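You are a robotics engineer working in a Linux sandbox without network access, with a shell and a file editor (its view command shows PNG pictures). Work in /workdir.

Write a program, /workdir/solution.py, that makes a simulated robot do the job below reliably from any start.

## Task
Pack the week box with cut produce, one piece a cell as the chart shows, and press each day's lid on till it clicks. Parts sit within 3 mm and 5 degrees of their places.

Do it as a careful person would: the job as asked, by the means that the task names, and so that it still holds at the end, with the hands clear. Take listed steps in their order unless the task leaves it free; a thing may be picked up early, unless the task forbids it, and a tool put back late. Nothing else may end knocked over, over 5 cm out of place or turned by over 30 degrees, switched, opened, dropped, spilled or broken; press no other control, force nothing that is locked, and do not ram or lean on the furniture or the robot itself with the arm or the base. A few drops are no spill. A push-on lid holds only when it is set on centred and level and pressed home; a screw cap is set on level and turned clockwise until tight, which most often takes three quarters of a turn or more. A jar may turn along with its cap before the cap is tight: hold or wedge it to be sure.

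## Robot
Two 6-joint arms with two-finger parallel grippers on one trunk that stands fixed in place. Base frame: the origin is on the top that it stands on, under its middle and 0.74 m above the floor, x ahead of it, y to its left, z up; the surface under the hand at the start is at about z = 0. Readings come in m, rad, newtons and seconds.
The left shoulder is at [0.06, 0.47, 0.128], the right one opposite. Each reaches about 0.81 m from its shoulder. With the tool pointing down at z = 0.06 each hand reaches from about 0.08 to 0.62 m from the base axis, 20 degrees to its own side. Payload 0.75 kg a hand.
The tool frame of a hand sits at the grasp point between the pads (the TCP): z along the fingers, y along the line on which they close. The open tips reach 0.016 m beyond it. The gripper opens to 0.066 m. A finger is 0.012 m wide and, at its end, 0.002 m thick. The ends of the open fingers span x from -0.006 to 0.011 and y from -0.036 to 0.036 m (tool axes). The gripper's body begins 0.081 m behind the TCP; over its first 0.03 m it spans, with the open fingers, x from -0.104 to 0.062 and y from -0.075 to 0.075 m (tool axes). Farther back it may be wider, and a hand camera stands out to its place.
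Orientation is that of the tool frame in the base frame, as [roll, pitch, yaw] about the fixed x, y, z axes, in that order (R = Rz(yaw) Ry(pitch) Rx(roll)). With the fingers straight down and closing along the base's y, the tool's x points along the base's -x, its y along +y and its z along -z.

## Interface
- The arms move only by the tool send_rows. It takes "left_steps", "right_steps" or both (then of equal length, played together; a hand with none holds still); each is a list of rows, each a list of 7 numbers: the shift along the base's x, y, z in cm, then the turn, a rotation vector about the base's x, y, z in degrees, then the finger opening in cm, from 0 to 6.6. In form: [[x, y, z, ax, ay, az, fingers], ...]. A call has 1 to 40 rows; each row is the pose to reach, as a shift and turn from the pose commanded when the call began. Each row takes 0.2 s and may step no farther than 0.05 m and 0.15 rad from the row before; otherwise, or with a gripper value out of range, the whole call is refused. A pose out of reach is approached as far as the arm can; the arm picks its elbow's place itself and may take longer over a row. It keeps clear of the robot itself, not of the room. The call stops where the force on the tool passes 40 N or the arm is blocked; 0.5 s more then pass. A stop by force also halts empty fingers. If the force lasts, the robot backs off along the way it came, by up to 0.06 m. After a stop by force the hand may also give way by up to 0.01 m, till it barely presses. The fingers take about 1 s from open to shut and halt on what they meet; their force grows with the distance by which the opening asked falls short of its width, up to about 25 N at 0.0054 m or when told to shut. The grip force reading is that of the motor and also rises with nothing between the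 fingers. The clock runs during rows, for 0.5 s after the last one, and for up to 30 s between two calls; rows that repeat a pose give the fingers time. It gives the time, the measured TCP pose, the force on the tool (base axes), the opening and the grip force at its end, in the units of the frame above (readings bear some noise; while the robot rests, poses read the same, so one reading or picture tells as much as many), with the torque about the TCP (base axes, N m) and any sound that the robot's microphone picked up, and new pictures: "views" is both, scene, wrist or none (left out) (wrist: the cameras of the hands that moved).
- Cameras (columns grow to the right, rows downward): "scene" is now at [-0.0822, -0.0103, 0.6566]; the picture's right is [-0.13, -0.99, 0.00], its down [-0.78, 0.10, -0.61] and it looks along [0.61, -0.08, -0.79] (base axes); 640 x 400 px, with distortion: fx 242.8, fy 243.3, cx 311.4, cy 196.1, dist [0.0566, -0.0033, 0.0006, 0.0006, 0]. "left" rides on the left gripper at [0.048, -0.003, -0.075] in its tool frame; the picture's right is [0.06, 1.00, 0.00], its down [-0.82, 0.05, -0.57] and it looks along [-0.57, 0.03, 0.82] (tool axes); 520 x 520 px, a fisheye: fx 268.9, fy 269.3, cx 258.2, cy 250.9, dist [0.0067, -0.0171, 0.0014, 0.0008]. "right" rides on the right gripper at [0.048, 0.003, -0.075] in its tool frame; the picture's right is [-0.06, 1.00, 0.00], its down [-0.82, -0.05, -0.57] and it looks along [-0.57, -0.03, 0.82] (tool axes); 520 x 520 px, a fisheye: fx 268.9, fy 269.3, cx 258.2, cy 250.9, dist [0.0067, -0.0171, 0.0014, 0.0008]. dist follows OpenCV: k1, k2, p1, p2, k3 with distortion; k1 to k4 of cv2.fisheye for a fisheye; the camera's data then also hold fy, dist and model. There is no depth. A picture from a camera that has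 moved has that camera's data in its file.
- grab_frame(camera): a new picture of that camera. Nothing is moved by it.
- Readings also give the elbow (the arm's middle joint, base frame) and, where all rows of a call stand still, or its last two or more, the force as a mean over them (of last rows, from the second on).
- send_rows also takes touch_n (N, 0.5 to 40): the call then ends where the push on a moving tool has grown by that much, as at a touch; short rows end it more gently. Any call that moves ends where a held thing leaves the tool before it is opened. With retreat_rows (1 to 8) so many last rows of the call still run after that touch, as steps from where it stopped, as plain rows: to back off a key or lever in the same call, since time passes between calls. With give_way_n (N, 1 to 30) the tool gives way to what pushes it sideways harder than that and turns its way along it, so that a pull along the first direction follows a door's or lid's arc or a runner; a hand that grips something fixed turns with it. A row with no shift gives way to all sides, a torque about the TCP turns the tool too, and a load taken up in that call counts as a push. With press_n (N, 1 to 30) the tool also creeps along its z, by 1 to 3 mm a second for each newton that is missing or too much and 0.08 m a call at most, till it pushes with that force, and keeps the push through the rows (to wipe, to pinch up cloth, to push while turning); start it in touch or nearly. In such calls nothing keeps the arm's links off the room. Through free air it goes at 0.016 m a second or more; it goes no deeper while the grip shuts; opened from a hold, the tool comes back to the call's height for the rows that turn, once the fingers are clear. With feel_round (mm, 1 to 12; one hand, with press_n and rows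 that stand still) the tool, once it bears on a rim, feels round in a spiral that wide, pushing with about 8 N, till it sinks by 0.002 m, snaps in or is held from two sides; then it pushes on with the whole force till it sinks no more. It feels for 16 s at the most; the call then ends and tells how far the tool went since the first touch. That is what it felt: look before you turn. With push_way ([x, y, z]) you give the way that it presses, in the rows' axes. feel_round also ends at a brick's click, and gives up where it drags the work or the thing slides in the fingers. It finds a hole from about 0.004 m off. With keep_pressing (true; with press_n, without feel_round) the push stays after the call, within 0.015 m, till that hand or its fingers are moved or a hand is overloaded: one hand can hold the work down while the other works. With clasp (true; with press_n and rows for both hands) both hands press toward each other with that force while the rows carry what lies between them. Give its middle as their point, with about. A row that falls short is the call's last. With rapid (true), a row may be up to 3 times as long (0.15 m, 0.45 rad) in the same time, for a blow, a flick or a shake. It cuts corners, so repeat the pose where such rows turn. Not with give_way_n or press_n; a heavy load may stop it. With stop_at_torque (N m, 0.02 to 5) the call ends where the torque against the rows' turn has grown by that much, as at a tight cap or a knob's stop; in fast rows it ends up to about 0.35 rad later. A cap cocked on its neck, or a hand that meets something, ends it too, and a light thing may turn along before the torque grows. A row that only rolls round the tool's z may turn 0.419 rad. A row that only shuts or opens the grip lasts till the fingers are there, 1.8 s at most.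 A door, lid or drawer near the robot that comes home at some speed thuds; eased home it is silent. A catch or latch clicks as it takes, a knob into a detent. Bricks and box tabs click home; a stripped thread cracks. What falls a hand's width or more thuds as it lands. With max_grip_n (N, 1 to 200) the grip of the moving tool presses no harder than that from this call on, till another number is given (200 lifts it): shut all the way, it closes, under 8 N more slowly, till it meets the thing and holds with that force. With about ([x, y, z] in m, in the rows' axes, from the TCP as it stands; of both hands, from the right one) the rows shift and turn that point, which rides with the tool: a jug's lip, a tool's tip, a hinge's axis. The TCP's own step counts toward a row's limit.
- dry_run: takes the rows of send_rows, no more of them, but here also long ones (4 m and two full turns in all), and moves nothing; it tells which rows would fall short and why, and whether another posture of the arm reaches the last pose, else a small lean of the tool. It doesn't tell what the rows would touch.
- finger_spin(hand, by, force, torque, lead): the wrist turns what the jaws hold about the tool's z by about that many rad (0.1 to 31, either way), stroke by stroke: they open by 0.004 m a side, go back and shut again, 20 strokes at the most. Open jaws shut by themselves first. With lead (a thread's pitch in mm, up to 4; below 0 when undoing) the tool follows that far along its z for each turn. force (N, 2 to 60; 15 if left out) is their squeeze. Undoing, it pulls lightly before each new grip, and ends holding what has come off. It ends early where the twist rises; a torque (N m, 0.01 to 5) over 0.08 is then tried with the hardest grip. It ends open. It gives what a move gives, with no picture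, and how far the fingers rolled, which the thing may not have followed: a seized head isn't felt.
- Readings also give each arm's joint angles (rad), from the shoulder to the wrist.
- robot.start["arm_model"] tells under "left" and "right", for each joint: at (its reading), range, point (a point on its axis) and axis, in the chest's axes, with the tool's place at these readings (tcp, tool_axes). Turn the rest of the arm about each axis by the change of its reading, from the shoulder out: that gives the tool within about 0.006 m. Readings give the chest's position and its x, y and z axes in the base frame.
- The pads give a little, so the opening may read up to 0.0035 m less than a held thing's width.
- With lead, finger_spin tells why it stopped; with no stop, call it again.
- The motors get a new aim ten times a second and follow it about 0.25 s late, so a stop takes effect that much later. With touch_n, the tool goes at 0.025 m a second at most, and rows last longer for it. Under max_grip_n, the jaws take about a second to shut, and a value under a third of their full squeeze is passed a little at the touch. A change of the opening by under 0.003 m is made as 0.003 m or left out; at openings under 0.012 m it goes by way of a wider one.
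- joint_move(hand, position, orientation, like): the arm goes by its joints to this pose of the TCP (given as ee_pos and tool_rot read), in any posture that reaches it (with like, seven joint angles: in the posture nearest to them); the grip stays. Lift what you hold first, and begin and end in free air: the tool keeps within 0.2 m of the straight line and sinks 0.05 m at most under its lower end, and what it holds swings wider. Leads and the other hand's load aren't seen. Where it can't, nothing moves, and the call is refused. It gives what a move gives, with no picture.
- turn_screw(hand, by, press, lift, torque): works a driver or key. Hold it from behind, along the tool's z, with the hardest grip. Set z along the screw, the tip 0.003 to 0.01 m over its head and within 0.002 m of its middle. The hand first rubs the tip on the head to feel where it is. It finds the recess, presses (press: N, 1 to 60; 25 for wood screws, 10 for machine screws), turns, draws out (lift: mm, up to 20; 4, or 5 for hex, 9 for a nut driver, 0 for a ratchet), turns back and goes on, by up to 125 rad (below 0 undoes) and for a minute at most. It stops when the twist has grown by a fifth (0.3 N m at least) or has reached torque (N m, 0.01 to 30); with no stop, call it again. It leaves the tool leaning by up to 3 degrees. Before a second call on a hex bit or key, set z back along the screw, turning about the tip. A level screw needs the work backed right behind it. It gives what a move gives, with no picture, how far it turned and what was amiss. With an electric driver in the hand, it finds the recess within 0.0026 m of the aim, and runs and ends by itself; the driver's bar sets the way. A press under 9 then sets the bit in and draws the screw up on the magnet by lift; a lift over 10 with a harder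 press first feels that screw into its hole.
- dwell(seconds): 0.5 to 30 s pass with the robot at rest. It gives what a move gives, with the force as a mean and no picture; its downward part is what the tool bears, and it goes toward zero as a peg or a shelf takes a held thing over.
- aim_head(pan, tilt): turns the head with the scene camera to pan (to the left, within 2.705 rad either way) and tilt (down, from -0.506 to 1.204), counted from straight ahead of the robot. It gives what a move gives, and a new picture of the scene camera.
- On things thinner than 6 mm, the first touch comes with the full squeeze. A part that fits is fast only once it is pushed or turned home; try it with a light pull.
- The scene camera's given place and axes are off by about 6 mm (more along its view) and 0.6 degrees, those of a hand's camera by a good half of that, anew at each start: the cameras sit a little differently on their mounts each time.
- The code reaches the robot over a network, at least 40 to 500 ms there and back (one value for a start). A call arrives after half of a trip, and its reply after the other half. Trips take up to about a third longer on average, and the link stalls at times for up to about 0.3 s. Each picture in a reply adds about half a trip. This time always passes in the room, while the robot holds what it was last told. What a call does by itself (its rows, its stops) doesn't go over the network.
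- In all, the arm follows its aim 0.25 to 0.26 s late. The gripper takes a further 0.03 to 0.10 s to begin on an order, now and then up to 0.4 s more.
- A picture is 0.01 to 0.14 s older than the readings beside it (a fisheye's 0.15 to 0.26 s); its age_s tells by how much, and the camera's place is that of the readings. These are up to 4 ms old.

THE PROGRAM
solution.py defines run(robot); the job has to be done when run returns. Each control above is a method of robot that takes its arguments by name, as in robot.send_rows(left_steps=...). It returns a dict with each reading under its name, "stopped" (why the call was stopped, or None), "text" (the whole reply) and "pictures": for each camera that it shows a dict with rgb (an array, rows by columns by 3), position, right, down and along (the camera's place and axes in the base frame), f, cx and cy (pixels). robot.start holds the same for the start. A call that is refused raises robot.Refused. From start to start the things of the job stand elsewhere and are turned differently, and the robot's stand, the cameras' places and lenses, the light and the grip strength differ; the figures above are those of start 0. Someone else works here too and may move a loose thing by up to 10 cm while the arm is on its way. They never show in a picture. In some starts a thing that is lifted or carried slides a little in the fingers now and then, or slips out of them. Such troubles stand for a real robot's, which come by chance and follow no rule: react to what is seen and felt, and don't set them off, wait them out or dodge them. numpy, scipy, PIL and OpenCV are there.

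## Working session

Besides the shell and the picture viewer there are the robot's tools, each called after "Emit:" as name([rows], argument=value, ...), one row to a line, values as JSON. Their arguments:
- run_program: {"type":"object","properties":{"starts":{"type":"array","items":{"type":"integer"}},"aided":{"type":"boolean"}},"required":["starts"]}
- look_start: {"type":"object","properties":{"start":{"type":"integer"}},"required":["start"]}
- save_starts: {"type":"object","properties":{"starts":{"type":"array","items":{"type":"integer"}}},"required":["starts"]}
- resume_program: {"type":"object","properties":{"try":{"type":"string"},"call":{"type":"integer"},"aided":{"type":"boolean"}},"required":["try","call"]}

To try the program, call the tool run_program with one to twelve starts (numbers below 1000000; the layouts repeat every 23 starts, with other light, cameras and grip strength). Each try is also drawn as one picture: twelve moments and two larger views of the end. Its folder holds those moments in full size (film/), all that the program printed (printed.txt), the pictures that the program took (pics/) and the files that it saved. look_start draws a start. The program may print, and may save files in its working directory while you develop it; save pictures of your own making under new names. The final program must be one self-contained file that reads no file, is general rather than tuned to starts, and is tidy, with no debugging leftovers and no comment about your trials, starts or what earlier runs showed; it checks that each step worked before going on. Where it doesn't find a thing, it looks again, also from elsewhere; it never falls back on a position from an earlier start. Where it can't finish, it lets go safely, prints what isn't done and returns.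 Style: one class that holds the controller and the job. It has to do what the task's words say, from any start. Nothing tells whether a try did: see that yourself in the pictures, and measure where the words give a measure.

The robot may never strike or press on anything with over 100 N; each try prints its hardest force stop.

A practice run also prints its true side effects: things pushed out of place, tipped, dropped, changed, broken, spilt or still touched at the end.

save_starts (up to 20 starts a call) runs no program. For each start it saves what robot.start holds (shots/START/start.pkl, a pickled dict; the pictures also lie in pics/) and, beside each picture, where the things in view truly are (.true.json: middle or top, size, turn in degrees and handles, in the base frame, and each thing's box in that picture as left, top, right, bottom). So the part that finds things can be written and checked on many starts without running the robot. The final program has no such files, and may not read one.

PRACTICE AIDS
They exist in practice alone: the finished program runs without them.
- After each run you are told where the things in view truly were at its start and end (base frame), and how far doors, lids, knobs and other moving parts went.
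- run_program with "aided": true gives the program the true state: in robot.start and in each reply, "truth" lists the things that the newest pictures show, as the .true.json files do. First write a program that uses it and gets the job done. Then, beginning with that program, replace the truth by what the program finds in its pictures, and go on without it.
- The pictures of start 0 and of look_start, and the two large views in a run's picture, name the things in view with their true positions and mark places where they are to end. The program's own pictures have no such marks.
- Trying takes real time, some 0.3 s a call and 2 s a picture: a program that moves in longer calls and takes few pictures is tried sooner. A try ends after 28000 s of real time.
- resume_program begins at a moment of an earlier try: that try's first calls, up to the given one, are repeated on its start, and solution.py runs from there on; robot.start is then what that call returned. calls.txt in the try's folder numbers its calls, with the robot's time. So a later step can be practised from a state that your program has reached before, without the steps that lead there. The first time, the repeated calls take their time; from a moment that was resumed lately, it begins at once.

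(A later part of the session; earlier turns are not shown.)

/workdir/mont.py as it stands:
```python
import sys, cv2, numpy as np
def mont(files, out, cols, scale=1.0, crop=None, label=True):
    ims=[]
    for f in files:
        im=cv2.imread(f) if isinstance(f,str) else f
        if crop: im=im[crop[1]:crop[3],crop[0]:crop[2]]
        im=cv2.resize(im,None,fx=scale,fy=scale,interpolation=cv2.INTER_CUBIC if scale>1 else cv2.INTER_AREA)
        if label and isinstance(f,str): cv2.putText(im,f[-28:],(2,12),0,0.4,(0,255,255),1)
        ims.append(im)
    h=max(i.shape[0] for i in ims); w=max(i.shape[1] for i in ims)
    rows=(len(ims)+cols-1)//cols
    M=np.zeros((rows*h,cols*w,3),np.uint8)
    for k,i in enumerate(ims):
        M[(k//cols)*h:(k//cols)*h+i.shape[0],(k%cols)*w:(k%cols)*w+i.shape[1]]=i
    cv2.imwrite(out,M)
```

View /workdir/v/a.png

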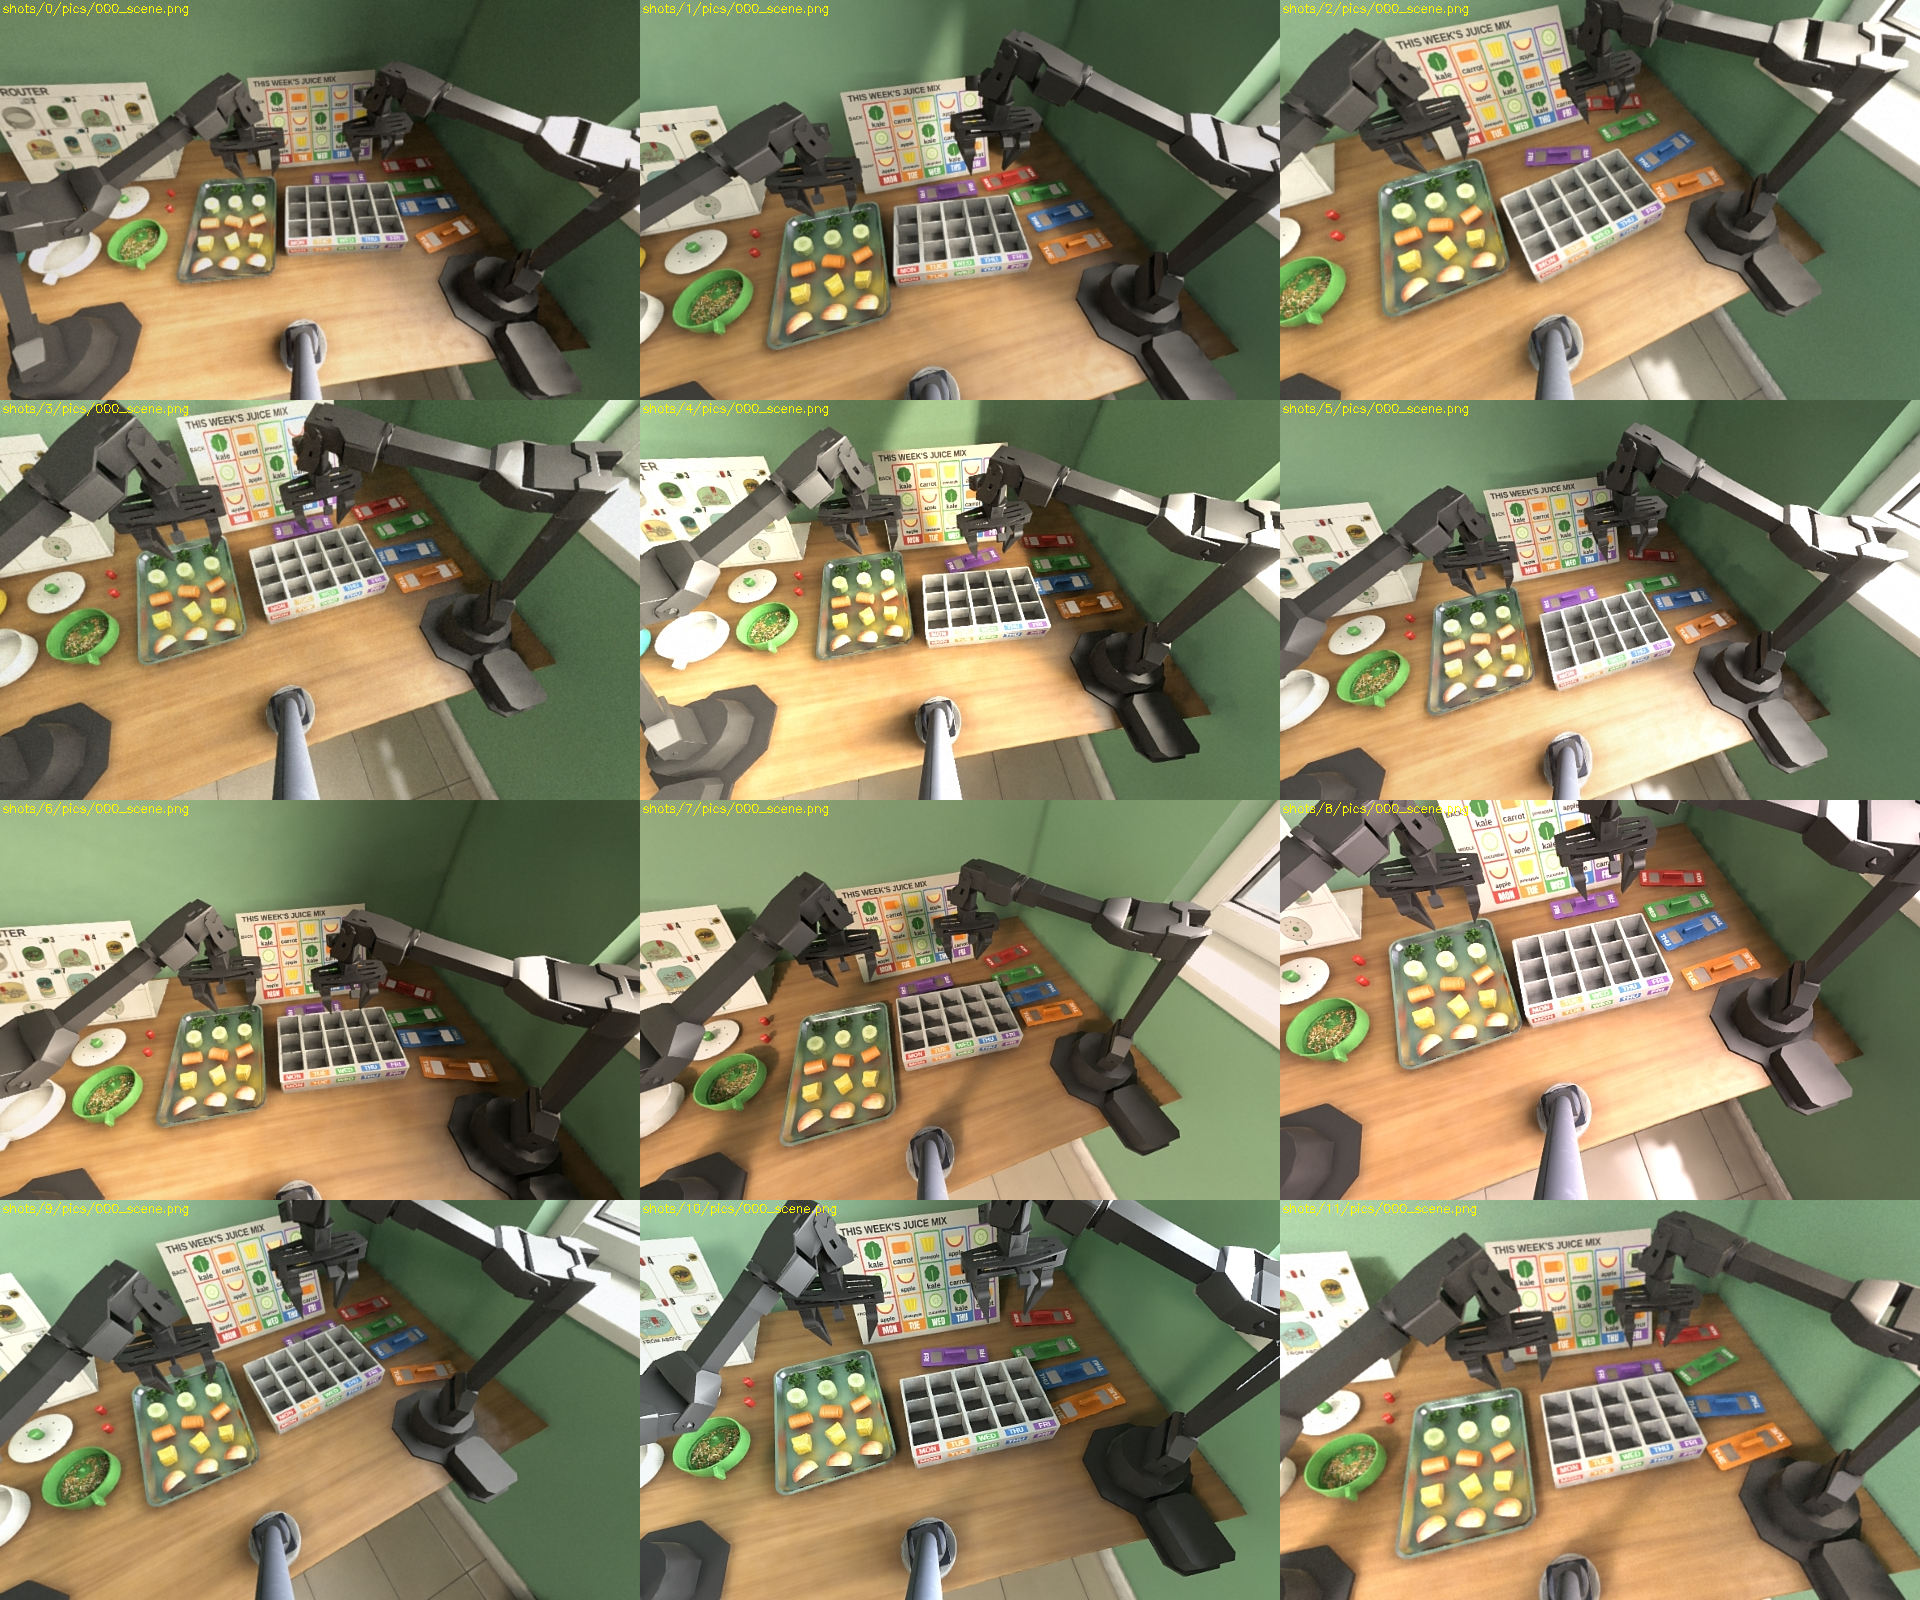

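View /workdir/v/b.png

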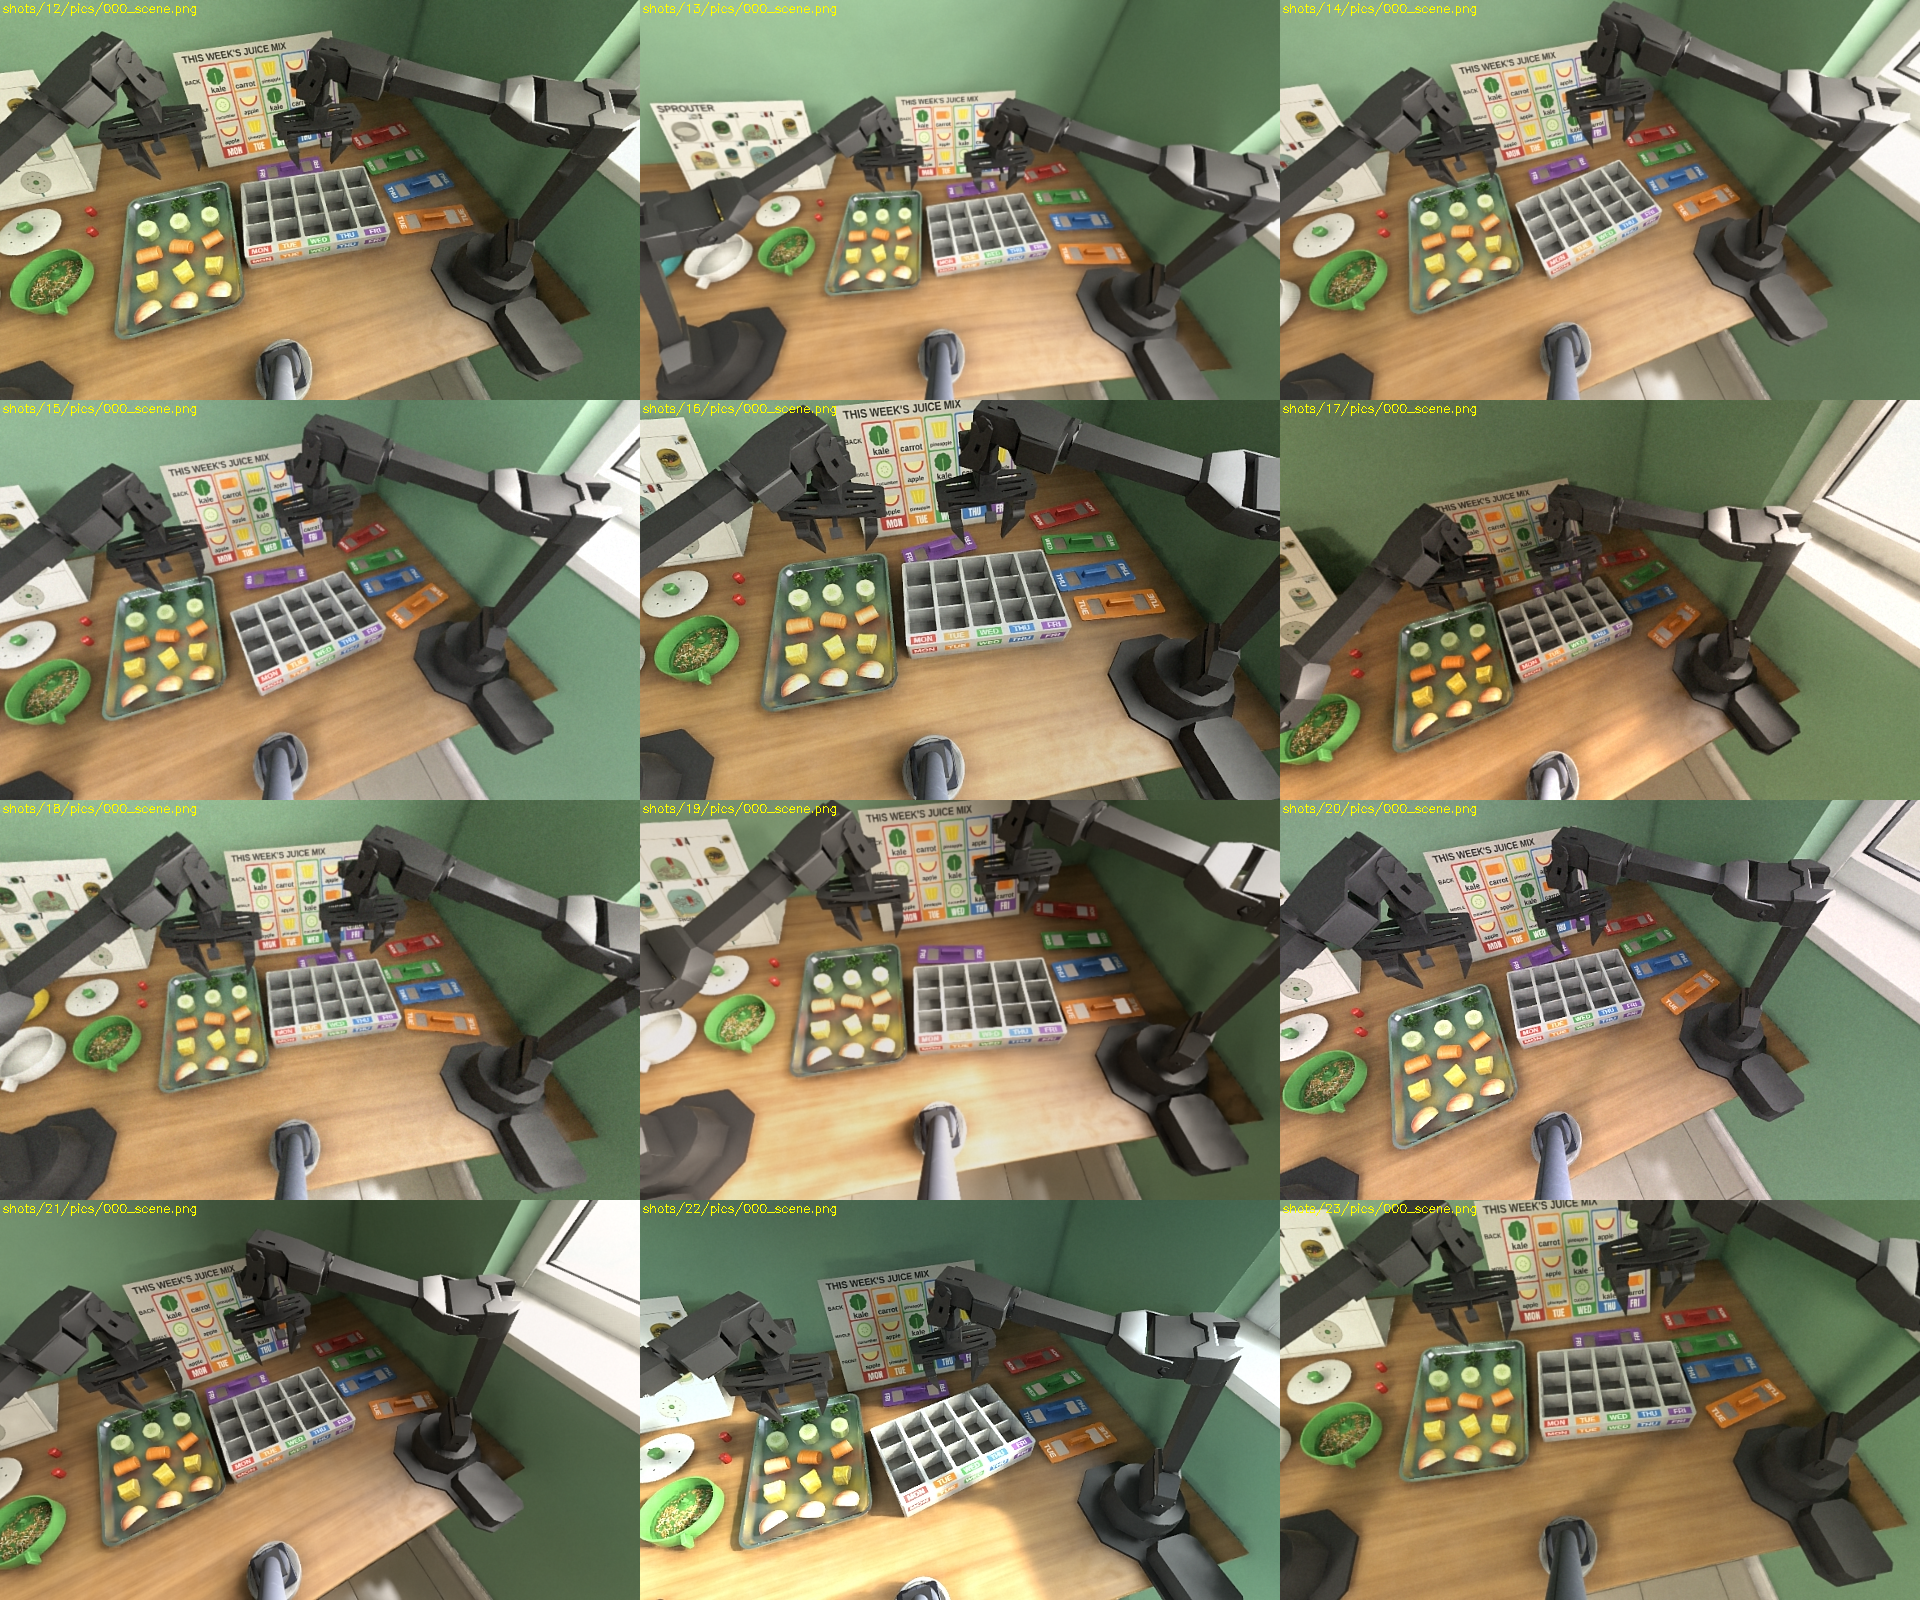

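View /workdir/v/c.png

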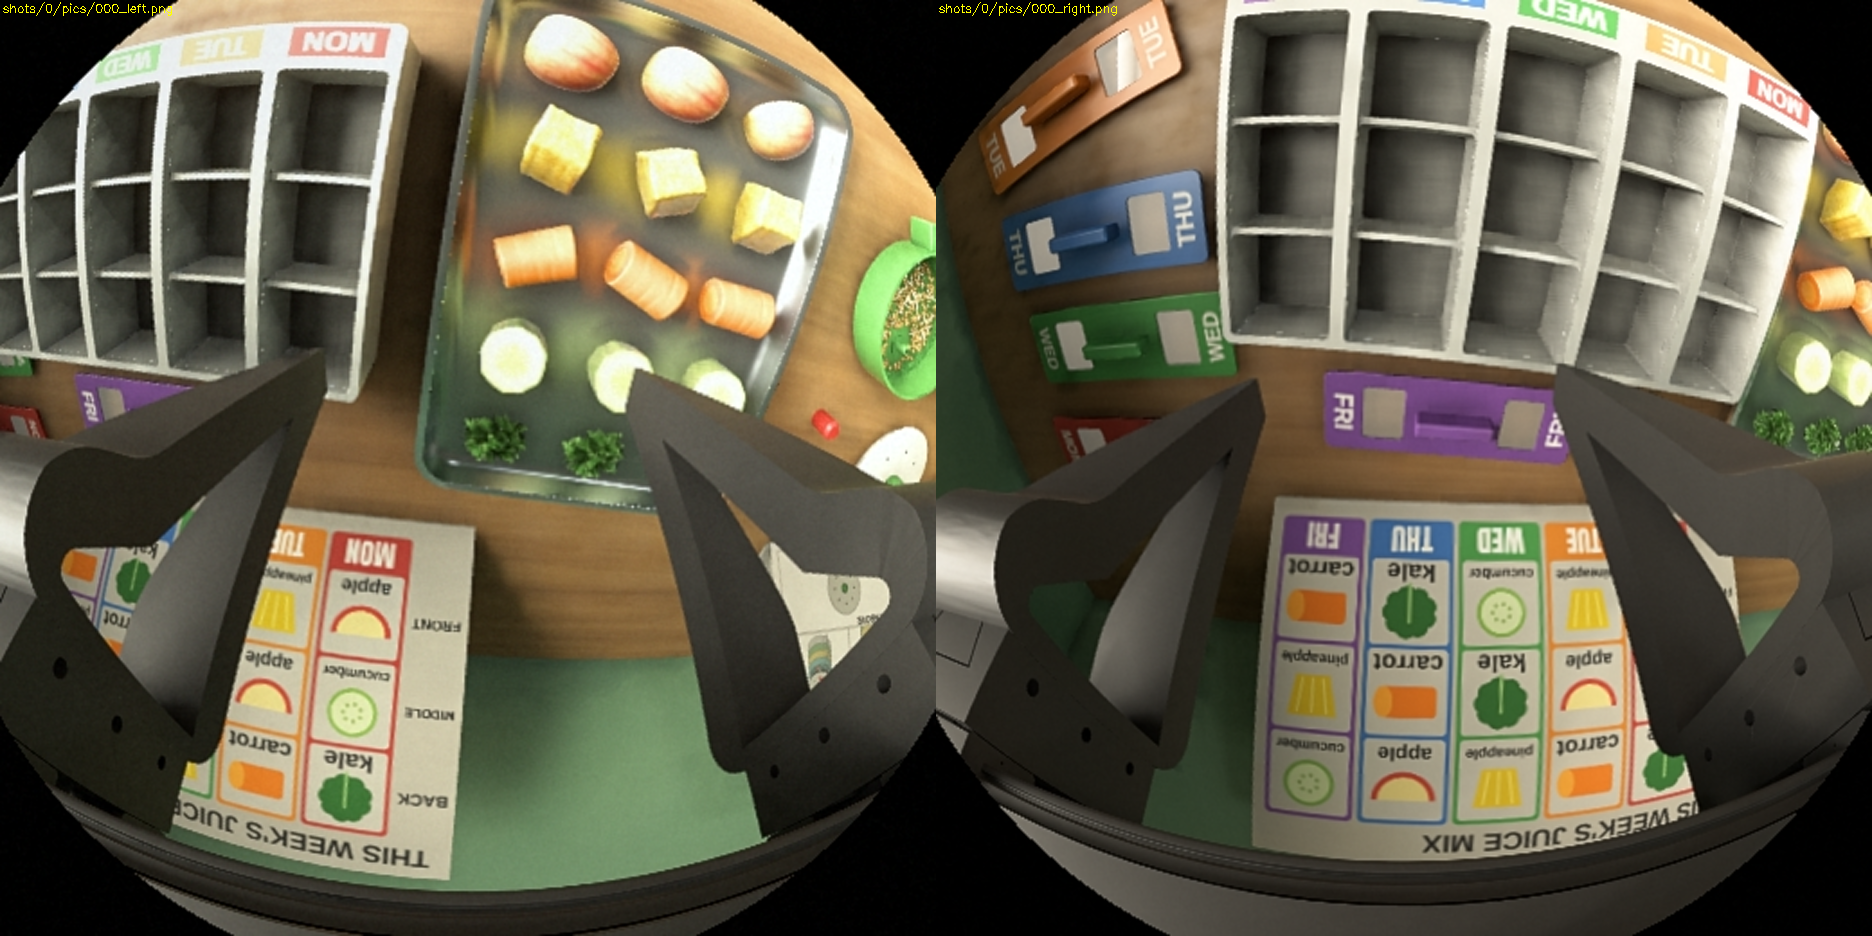

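```bash
cd /workdir; python3 -c "
import json,pickle,numpy as np
names=set()
for i in range(40):
    T={}
    for c in ('scene','left','right'):
        for t in json.load(open(f'shots/{i}/pics/000_{c}.true.json'))['things']:
            names.add(t['name']); T[(t['name'],tuple(t['centre']))]=t
    b=[t for t in T.values() if t['name']=='week box'][0]
    P=np.array([t['centre'] for t in T.values() if t['name']!='week box'])
    d=pickle.load(open(f'shots/{i}/start.pkl','rb'))
    p=d['pictures']
    print(i,b['centre'],b['yaw'],b['size'],len(P),P.mean(0).round(3),'f',p['scene']['f'],p['left']['f'],p['right']['f'],p['left']['rgb'].shape,p['scene']['position'],d['head pan, tilt'],d['left_ee_pos'],d['right_ee_pos'], d['arm_model']['left']['point'][0], d['chest position'])
print(names)
"; cat shots/0/pics/000_right.true.json | head -c 600
```

```text
0 [0.315, -0.152, 0.03] -95.0 [0.332, 0.212, 0.06] 15 [0.349 0.172 0.022] f 242.8 268.9 268.9 (520, 520, 3) [-0.0822 -0.0103  0.6566] [-0.133, 0.911] [0.3454, 0.0692, 0.2287] [0.3564, -0.2171, 0.2301] [0.06, 0.47, -0.048] [-0.0001, 0.0, 0.128]
1 [0.323, -0.142, 0.03] -97.0 [0.332, 0.212, 0.06] 15 [0.344 0.18  0.022] f 279.7 268.9 268.9 (520, 520, 3) [-0.0806 -0.0217  0.6619] [-0.267, 0.845] [0.3294, 0.1253, 0.2292] [0.2963, -0.1933, 0.3067] [0.06, 0.47, -0.048] [0.0, -0.0, 0.1282]
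2 [0.248, -0.162, 0.03] -86.0 [0.332, 0.212, 0.06] 15 [0.356 0.159 0.022] f 290.4 268.9 268.9 (520, 520, 3) [-0.0931 -0.0305  0.6506] [-0.428, 0.99] [0.3449, 0.0749, 0.2285] [0.3353, -0.2483, 0.2304] [0.06, 0.47, -0.048] [-0.0, -0.0001, 0.1279]
3 [0.329, -0.162, 0.03] -89.0 [0.332, 0.212, 0.06] 15 [0.373 0.186 0.022] f 270.3 268.9 268.9 (520, 520, 3) [-0.0934 -0.0205  0.6466] [-0.298, 1.045] [0.2727, 0.0946, 0.2813] [0.3106, -0.1655, 0.2298] [0.06, 0.47, -0.048] [0.0, 0.0, 0.1281]
4 [0.284, -0.165, 0.03] -93.0 [0.332, 0.212, 0.06] 15 [0.37  0.174 0.022] f 250.1 268.9 268.9 (520, 520, 3) [-0.0877 -0.0123  0.6504] [-0.168, 0.993] [0.3402, 0.0935, 0.2577] [0.3095, -0.1693, 0.2297] [0.06, 0.47, -0.048] [-0.0, -0.0001, 0.128]
5 [0.264, -0.164, 0.03] -88.0 [0.332, 0.212, 0.06] 15 [0.356 0.181 0.022] f 242.2 268.9 268.9 (520, 520, 3) [-0.0831 -0.0226  0.6589] [-0.286, 0.881] [0.3413, 0.085, 0.2287] [0.2934, -0.1968, 0.3094] [0.06, 0.47, -0.048] [-0.0001, 0.0001, 0.1281]
6 [0.343, -0.16, 0.03] -92.0 [0.332, 0.212, 0.06] 15 [0.381 0.175 0.022] f 259.7 268.9 268.9 (520, 520, 3) [-0.0757 -0.0139  0.6669] [-0.162, 0.785] [0.3424, 0.0839, 0.2496] [0.315, -0.1579, 0.2297] [0.06, 0.47, -0.048] [-0.0001, 0.0001, 0.1281]
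7 [0.296, -0.159, 0.03] -95.0 [0.332, 0.212, 0.06] 15 [0.284 0.168 0.022] f 243.9 268.9 268.9 (520, 520, 3) [-0.0845 -0.025   0.6579] [-0.319, 0.894] [0.3431, 0.0796, 0.2571] [0.3638, -0.2033, 0.2296] [0.06, 0.47, -0.048] [0.0001, -0.0, 0.128]
8 [0.295, -0.142, 0.03] -92.0 [0.332, 0.212, 0.06] 15 [0.355 0.177 0.022] f 302.0 268.9 268.9 (520, 520, 3) [-0.0948 -0.0218  0.6457] [-0.323, 1.059] [0.3391, 0.0965, 0.2291] [0.3053, -0.1769, 0.2546] [0.06, 0.47, -0.048] [0.0001, -0.0001, 0.1278]
9 [0.334, -0.258, 0.03] -87.0 [0.332, 0.212, 0.06] 15 [0.347 0.084 0.022] f 275.9 268.9 268.9 (520, 520, 3) [-0.0948 -0.0332  0.6501] [-0.471, 0.997] [0.2874, 0.0252, 0.2287] [0.2698, -0.2287, 0.3257] [0.06, 0.47, -0.048] [0.0002, -0.0, 0.1281]
10 [0.272, -0.164, 0.03] -90.0 [0.332, 0.212, 0.06] 15 [0.35  0.178 0.022] f 300.1 268.9 268.9 (520, 520, 3) [-0.0879 -0.0175  0.6514] [-0.237, 0.979] [0.3476, 0.0608, 0.2484] [0.2916, -0.2001, 0.3032] [0.06, 0.47, -0.048] [0.0, -0.0002, 0.1279]
11 [0.297, -0.157, 0.03] -88.0 [0.332, 0.212, 0.06] 15 [0.283 0.181 0.022] f 312.3 268.9 268.9 (520, 520, 3) [-0.0836 -0.0143  0.6556] [-0.185, 0.923] [0.2845, 0.0456, 0.2642] [0.3582, -0.2145, 0.2299] [0.06, 0.47, -0.048] [-0.0002, -0.0, 0.128]
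12 [0.313, -0.145, 0.03] -96.0 [0.332, 0.212, 0.06] 15 [0.32  0.171 0.022] f 300.7 268.9 268.9 (520, 520, 3) [-0.086  -0.0232  0.6553] [-0.304, 0.927] [0.3389, 0.0973, 0.2536] [0.3134, -0.1611, 0.2297] [0.06, 0.47, -0.048] [0.0, 0.0001, 0.1281]
13 [0.305, -0.156, 0.03] -86.0 [0.332, 0.212, 0.06] 15 [0.336 0.165 0.022] f 235.6 268.9 268.9 (520, 520, 3) [-0.0791 -0.0102  0.6607] [-0.126, 0.859] [0.3425, 0.0821, 0.2287] [0.311, -0.1664, 0.2298] [0.06, 0.47, -0.048] [-0.0002, -0.0, 0.128]
14 [0.292, -0.148, 0.03] -81.0 [0.332, 0.212, 0.06] 15 [0.359 0.182 0.022] f 269.5 268.9 268.9 (520, 520, 3) [-0.0884 -0.0259  0.6536] [-0.347, 0.949] [0.341, 0.0886, 0.2287] [0.2957, -0.1939, 0.2855] [0.06, 0.47, -0.048] [-0.0, 0.0001, 0.128]
15 [0.265, -0.146, 0.03] -85.0 [0.332, 0.212, 0.06] 15 [0.37  0.19  0.022] f 278.1 268.9 268.9 (520, 520, 3) [-0.0878 -0.0278  0.6551] [-0.367, 0.93] [0.3404, 0.0904, 0.2285] [0.3002, -0.1863, 0.2696] [0.06, 0.47, -0.048] [-0.0, -0.0002, 0.1279]
16 [0.306, -0.156, 0.03] -94.0 [0.332, 0.212, 0.06] 15 [0.328 0.166 0.022] f 328.6 268.9 268.9 (520, 520, 3) [-0.0867 -0.0142  0.6519] [-0.192, 0.972] [0.3404, 0.0907, 0.2292] [0.3186, -0.1519, 0.2298] [0.06, 0.47, -0.048] [-0.0001, -0.0002, 0.1281]
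17 [0.342, -0.153, 0.03] -88.0 [0.332, 0.212, 0.06] 15 [0.357 0.157 0.022] f 257.7 268.9 268.9 (520, 520, 3) [-0.086  -0.0339  0.6604] [-0.429, 0.864] [0.3489, 0.0542, 0.2282] [0.3121, -0.165, 0.2301] [0.06, 0.47, -0.048] [-0.0001, 0.0, 0.1279]
18 [0.34, -0.142, 0.03] -90.0 [0.332, 0.212, 0.06] 15 [0.34  0.174 0.022] f 269.6 268.9 268.9 (520, 520, 3) [-0.0852 -0.0119  0.6531] [-0.157, 0.956] [0.2783, 0.0747, 0.2745] [0.3031, -0.1806, 0.2618] [0.06, 0.47, -0.048] [0.0, 0.0001, 0.128]
19 [0.26, -0.145, 0.03] -95.0 [0.332, 0.212, 0.06] 15 [0.329 0.174 0.022] f 293.3 268.9 268.9 (520, 520, 3) [-0.0883 -0.0114  0.6496] [-0.157, 1.004] [0.346, 0.0675, 0.2285] [0.3641, -0.2037, 0.2303] [0.06, 0.47, -0.048] [-0.0001, -0.0001, 0.1281]
20 [0.32, -0.158, 0.03] -96.0 [0.332, 0.212, 0.06] 15 [0.284 0.18  0.022] f 272.3 268.9 268.9 (520, 520, 3) [-0.0911 -0.0291  0.6521] [-0.401, 0.97] [0.2763, 0.0836, 0.2795] [0.312, -0.1652, 0.2299] [0.06, 0.47, -0.048] [-0.0001, 0.0, 0.128]
21 [0.314, -0.15, 0.03] -91.0 [0.332, 0.212, 0.06] 15 [0.37  0.162 0.022] f 279.4 268.9 268.9 (520, 520, 3) [-0.0895 -0.0356  0.6571] [-0.468, 0.904] [0.3434, 0.0793, 0.2287] [0.3146, -0.1598, 0.2699] [0.06, 0.47, -0.048] [0.0, -0.0001, 0.128]
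22 [0.308, -0.143, 0.03] -79.0 [0.332, 0.212, 0.06] 15 [0.371 0.187 0.022] f 310.7 268.9 268.9 (520, 520, 3) [-0.0803 -0.0249  0.6588] [-0.302, 0.857] [0.3262, 0.1332, 0.2293] [0.3194, -0.148, 0.2297] [0.06, 0.47, -0.048] [0.0, 0.0001, 0.1279]
23 [0.315, -0.152, 0.03] -95.0 [0.332, 0.212, 0.06] 15 [0.349 0.172 0.022] f 320.6 268.9 268.9 (520, 520, 3) [-0.0878 -0.0149  0.6509] [-0.202, 0.986] [0.3414, 0.0884, 0.2289] [0.2977, -0.1903, 0.2924] [0.06, 0.47, -0.048] [0.0001, -0.0, 0.1278]
24 [0.323, -0.142, 0.03] -98.0 [0.332, 0.212, 0.06] 15 [0.344 0.18  0.022] f 306.0 268.9 268.9 (520, 520, 3) [-0.0897 -0.0224  0.6509] [-0.307, 0.984] [0.3344, 0.111, 0.2288] [0.3105, -0.1668, 0.2299] [0.06, 0.47, -0.048] [-0.0001, -0.0002, 0.128]
25 [0.248, -0.162, 0.03] -86.0 [0.332, 0.212, 0.06] 15 [0.356 0.159 0.022] f 262.6 268.9 268.9 (520, 520, 3) [-0.0893 -0.0243  0.652 ] [-0.33, 0.97] [0.3337, 0.114, 0.2292] [0.3343, -0.2499, 0.2306] [0.06, 0.47, -0.048] [0.0, -0.0002, 0.1282]
26 [0.328, -0.162, 0.03] -89.0 [0.332, 0.212, 0.06] 15 [0.373 0.186 0.022] f 300.6 268.9 268.9 (520, 520, 3) [-0.0859 -0.0165  0.6533] [-0.22, 0.953] [0.3363, 0.105, 0.2285] [0.313, -0.1608, 0.2304] [0.06, 0.47, -0.048] [-0.0, -0.0001, 0.128]
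27 [0.284, -0.165, 0.03] -93.0 [0.332, 0.212, 0.06] 15 [0.37  0.174 0.022] f 284.5 268.9 268.9 (520, 520, 3) [-0.0866 -0.0149  0.6523] [-0.199, 0.969] [0.3454, 0.0708, 0.2283] [0.3382, -0.2444, 0.2307] [0.06, 0.47, -0.048] [-0.0, -0.0002, 0.1279]
28 [0.264, -0.164, 0.03] -88.0 [0.332, 0.212, 0.06] 15 [0.356 0.181 0.022] f 291.6 268.9 268.9 (520, 520, 3) [-0.0885 -0.0281  0.6544] [-0.374, 0.939] [0.3436, 0.0786, 0.2591] [0.3572, -0.2149, 0.2296] [0.06, 0.47, -0.048] [0.0, -0.0, 0.128]
29 [0.343, -0.161, 0.03] -92.0 [0.332, 0.212, 0.06] 15 [0.382 0.175 0.022] f 326.0 268.9 268.9 (520, 520, 3) [-0.0848 -0.028   0.6591] [-0.356, 0.88] [0.341, 0.0888, 0.2287] [0.3207, -0.1479, 0.2773] [0.06, 0.47, -0.048] [-0.0, 0.0, 0.1281]
30 [0.296, -0.159, 0.03] -95.0 [0.332, 0.212, 0.06] 15 [0.284 0.168 0.022] f 243.2 268.9 268.9 (520, 520, 3) [-0.0906 -0.0016  0.6463] [-0.023, 1.049] [0.3346, 0.1096, 0.2292] [0.4258, -0.3219, 0.2299] [0.06, 0.47, -0.048] [0.0001, 0.0, 0.128]
31 [0.295, -0.143, 0.03] -92.0 [0.332, 0.212, 0.06] 15 [0.355 0.177 0.022] f 332.8 268.9 268.9 (520, 520, 3) [-0.094  -0.0227  0.6467] [-0.332, 1.044] [0.3376, 0.1022, 0.2291] [0.336, -0.2472, 0.2306] [0.06, 0.47, -0.048] [-0.0001, 0.0001, 0.1281]
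32 [0.334, -0.258, 0.03] -87.0 [0.332, 0.212, 0.06] 15 [0.347 0.084 0.022] f 317.5 268.9 268.9 (520, 520, 3) [-0.0951 -0.0244  0.6462] [-0.358, 1.051] [0.3506, 0.0413, 0.2285] [0.3168, -0.2732, 0.2895] [0.06, 0.47, -0.048] [-0.0, -0.0, 0.1281]
33 [0.272, -0.164, 0.03] -90.0 [0.332, 0.212, 0.06] 15 [0.35  0.178 0.022] f 307.9 268.9 268.9 (520, 520, 3) [-0.0864 -0.0289  0.6574] [-0.375, 0.902] [0.339, 0.0953, 0.2285] [0.3411, -0.2409, 0.2633] [0.06, 0.47, -0.048] [0.0002, -0.0001, 0.128]
34 [0.297, -0.156, 0.03] -88.0 [0.332, 0.212, 0.06] 15 [0.283 0.181 0.022] f 302.5 268.9 268.9 (520, 520, 3) [-0.0884 -0.0167  0.6506] [-0.227, 0.99] [0.2812, 0.0645, 0.2809] [0.285, -0.2094, 0.2865] [0.06, 0.47, -0.048] [-0.0001, 0.0002, 0.1281]
35 [0.313, -0.145, 0.03] -96.0 [0.332, 0.212, 0.06] 15 [0.32  0.171 0.022] f 315.5 268.9 268.9 (520, 520, 3) [-0.0895 -0.0115  0.6483] [-0.161, 1.021] [0.3442, 0.0762, 0.2551] [0.3175, -0.1529, 0.2296] [0.06, 0.47, -0.048] [0.0001, -0.0001, 0.1279]
36 [0.305, -0.156, 0.03] -86.0 [0.332, 0.212, 0.06] 15 [0.336 0.165 0.022] f 310.0 268.9 268.9 (520, 520, 3) [-0.0946 -0.0291  0.6485] [-0.419, 1.019] [0.3482, 0.0575, 0.2285] [0.3442, -0.2362, 0.2659] [0.06, 0.47, -0.048] [-0.0, -0.0, 0.1279]
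37 [0.292, -0.148, 0.03] -81.0 [0.332, 0.212, 0.06] 15 [0.359 0.182 0.022] f 288.8 268.9 268.9 (520, 520, 3) [-0.0956 -0.0264  0.6466] [-0.389, 1.047] [0.333, 0.1164, 0.2293] [0.3452, -0.2347, 0.2304] [0.06, 0.47, -0.048] [-0.0002, -0.0, 0.128]
38 [0.265, -0.147, 0.03] -85.0 [0.332, 0.212, 0.06] 15 [0.371 0.19  0.022] f 254.2 268.9 268.9 (520, 520, 3) [-0.0875 -0.0162  0.6514] [-0.22, 0.977] [0.3397, 0.0945, 0.2648] [0.3182, -0.152, 0.23] [0.06, 0.47, -0.048] [0.0, -0.0, 0.1281]
39 [0.306, -0.156, 0.03] -94.0 [0.332, 0.212, 0.06] 15 [0.328 0.167 0.022] f 265.6 268.9 268.9 (520, 520, 3) [-0.0807 -0.0056  0.6579] [-0.07, 0.895] [0.2782, 0.0747, 0.2763] [0.3196, -0.1499, 0.2636] [0.06, 0.47, -0.048] [-0.0001, -0.0, 0.128]
{'cucumber round', 'carrot stub', 'kale floret', 'pineapple cube', 'apple wedge', 'week box'}
{"time_s": 0.0, "things": [{"name": "week box", "centre": [0.315, -0.152, 0.03], "size": [0.332, 0.212, 0.06], "yaw": -95.0, "tilt": 0, "foot_top_z": [0.0, 0.06], "box": [116, -15, 531, 232]}, {"name": "kale floret", "centre": [0.481, 0.237, 0.023], "size": [0.048, 0.037, 0.038], "yaw": -88.0, "tilt": 0, "foot_top_z": [0.004, 0.042], "box": [504, 235, 522, 252]}, {"name": "cucumber round", "centre": [0.416, 0.241, 0.024], "size": [0.044, 0.043, 0.039], "yaw": -72.0, "tilt": 0, "foot_top_z": [0.004, 0.043], "box": [517, 199, 541, 231]}, {"name": "apple wedge", "centre": [0.224, 0.252, 0.018], "
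```

Emit:
look_start(start=8)

```text
time_s: 0.0
left_ee_pos: [0.3391, 0.0965, 0.2291]
left_tool_rot: [3.128, -0.009, 3.138]
left_contact_force: [-0.3, -0.4, -0.4]
left_wrist_torque: [-0.04, 0.0, -0.02]
left_grip_width: 0.066
left_grip_force: 0.0
left_joint angles: [0.929, 0.408, 0.0, 0.998, 0.0, 1.752, 0.923]
left_elbow: [0.1639, 0.331, 0.38]
right_ee_pos: [0.3053, -0.1769, 0.2546]
right_tool_rot: [-3.129, -0.008, -3.138]
right_contact_force: [-0.2, -0.7, 0.8]
right_wrist_torque: [0.03, -0.02, 0.04]
right_grip_width: 0.066
right_grip_force: 0.1
right_joint angles: [0.874, 0.093, 0.0, 1.368, 0.0, 1.696, 0.869]
right_elbow: [0.1161, -0.403, 0.421]
chest position: [0.0001, -0.0001, 0.1278]
chest axes: [[1.0, 0.0004, 0.0], [-0.0004, 1.0, 0.0], [0.0, 0.0, 1.0]]
head pan, tilt: [-0.323, 1.059]
pictures: runs/003_start8/pics/000_scene.png, runs/003_start8/pics/000_right.png, runs/003_start8/pics/000_left.png
```

View /workdir/runs/003_start8/pics/000_scene.png

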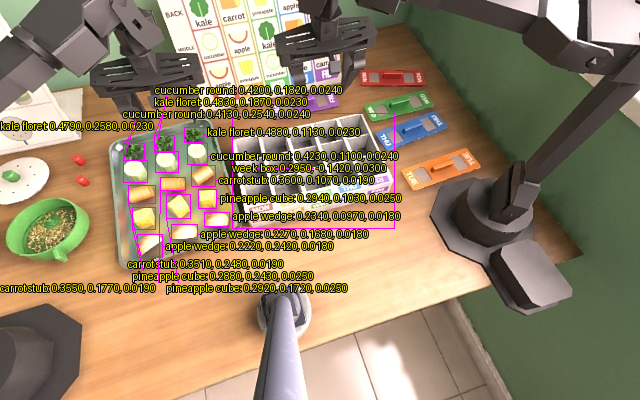

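```bash
cd /workdir; python3 -c "
from mont import *
mont([f'shots/{i}/pics/000_right.png' for i in range(12)],'v/a.png',4,0.95)
mont([f'shots/{i}/pics/000_left.png' for i in range(12)],'v/b.png',4,0.95)
"
```

```text
(no output)
```

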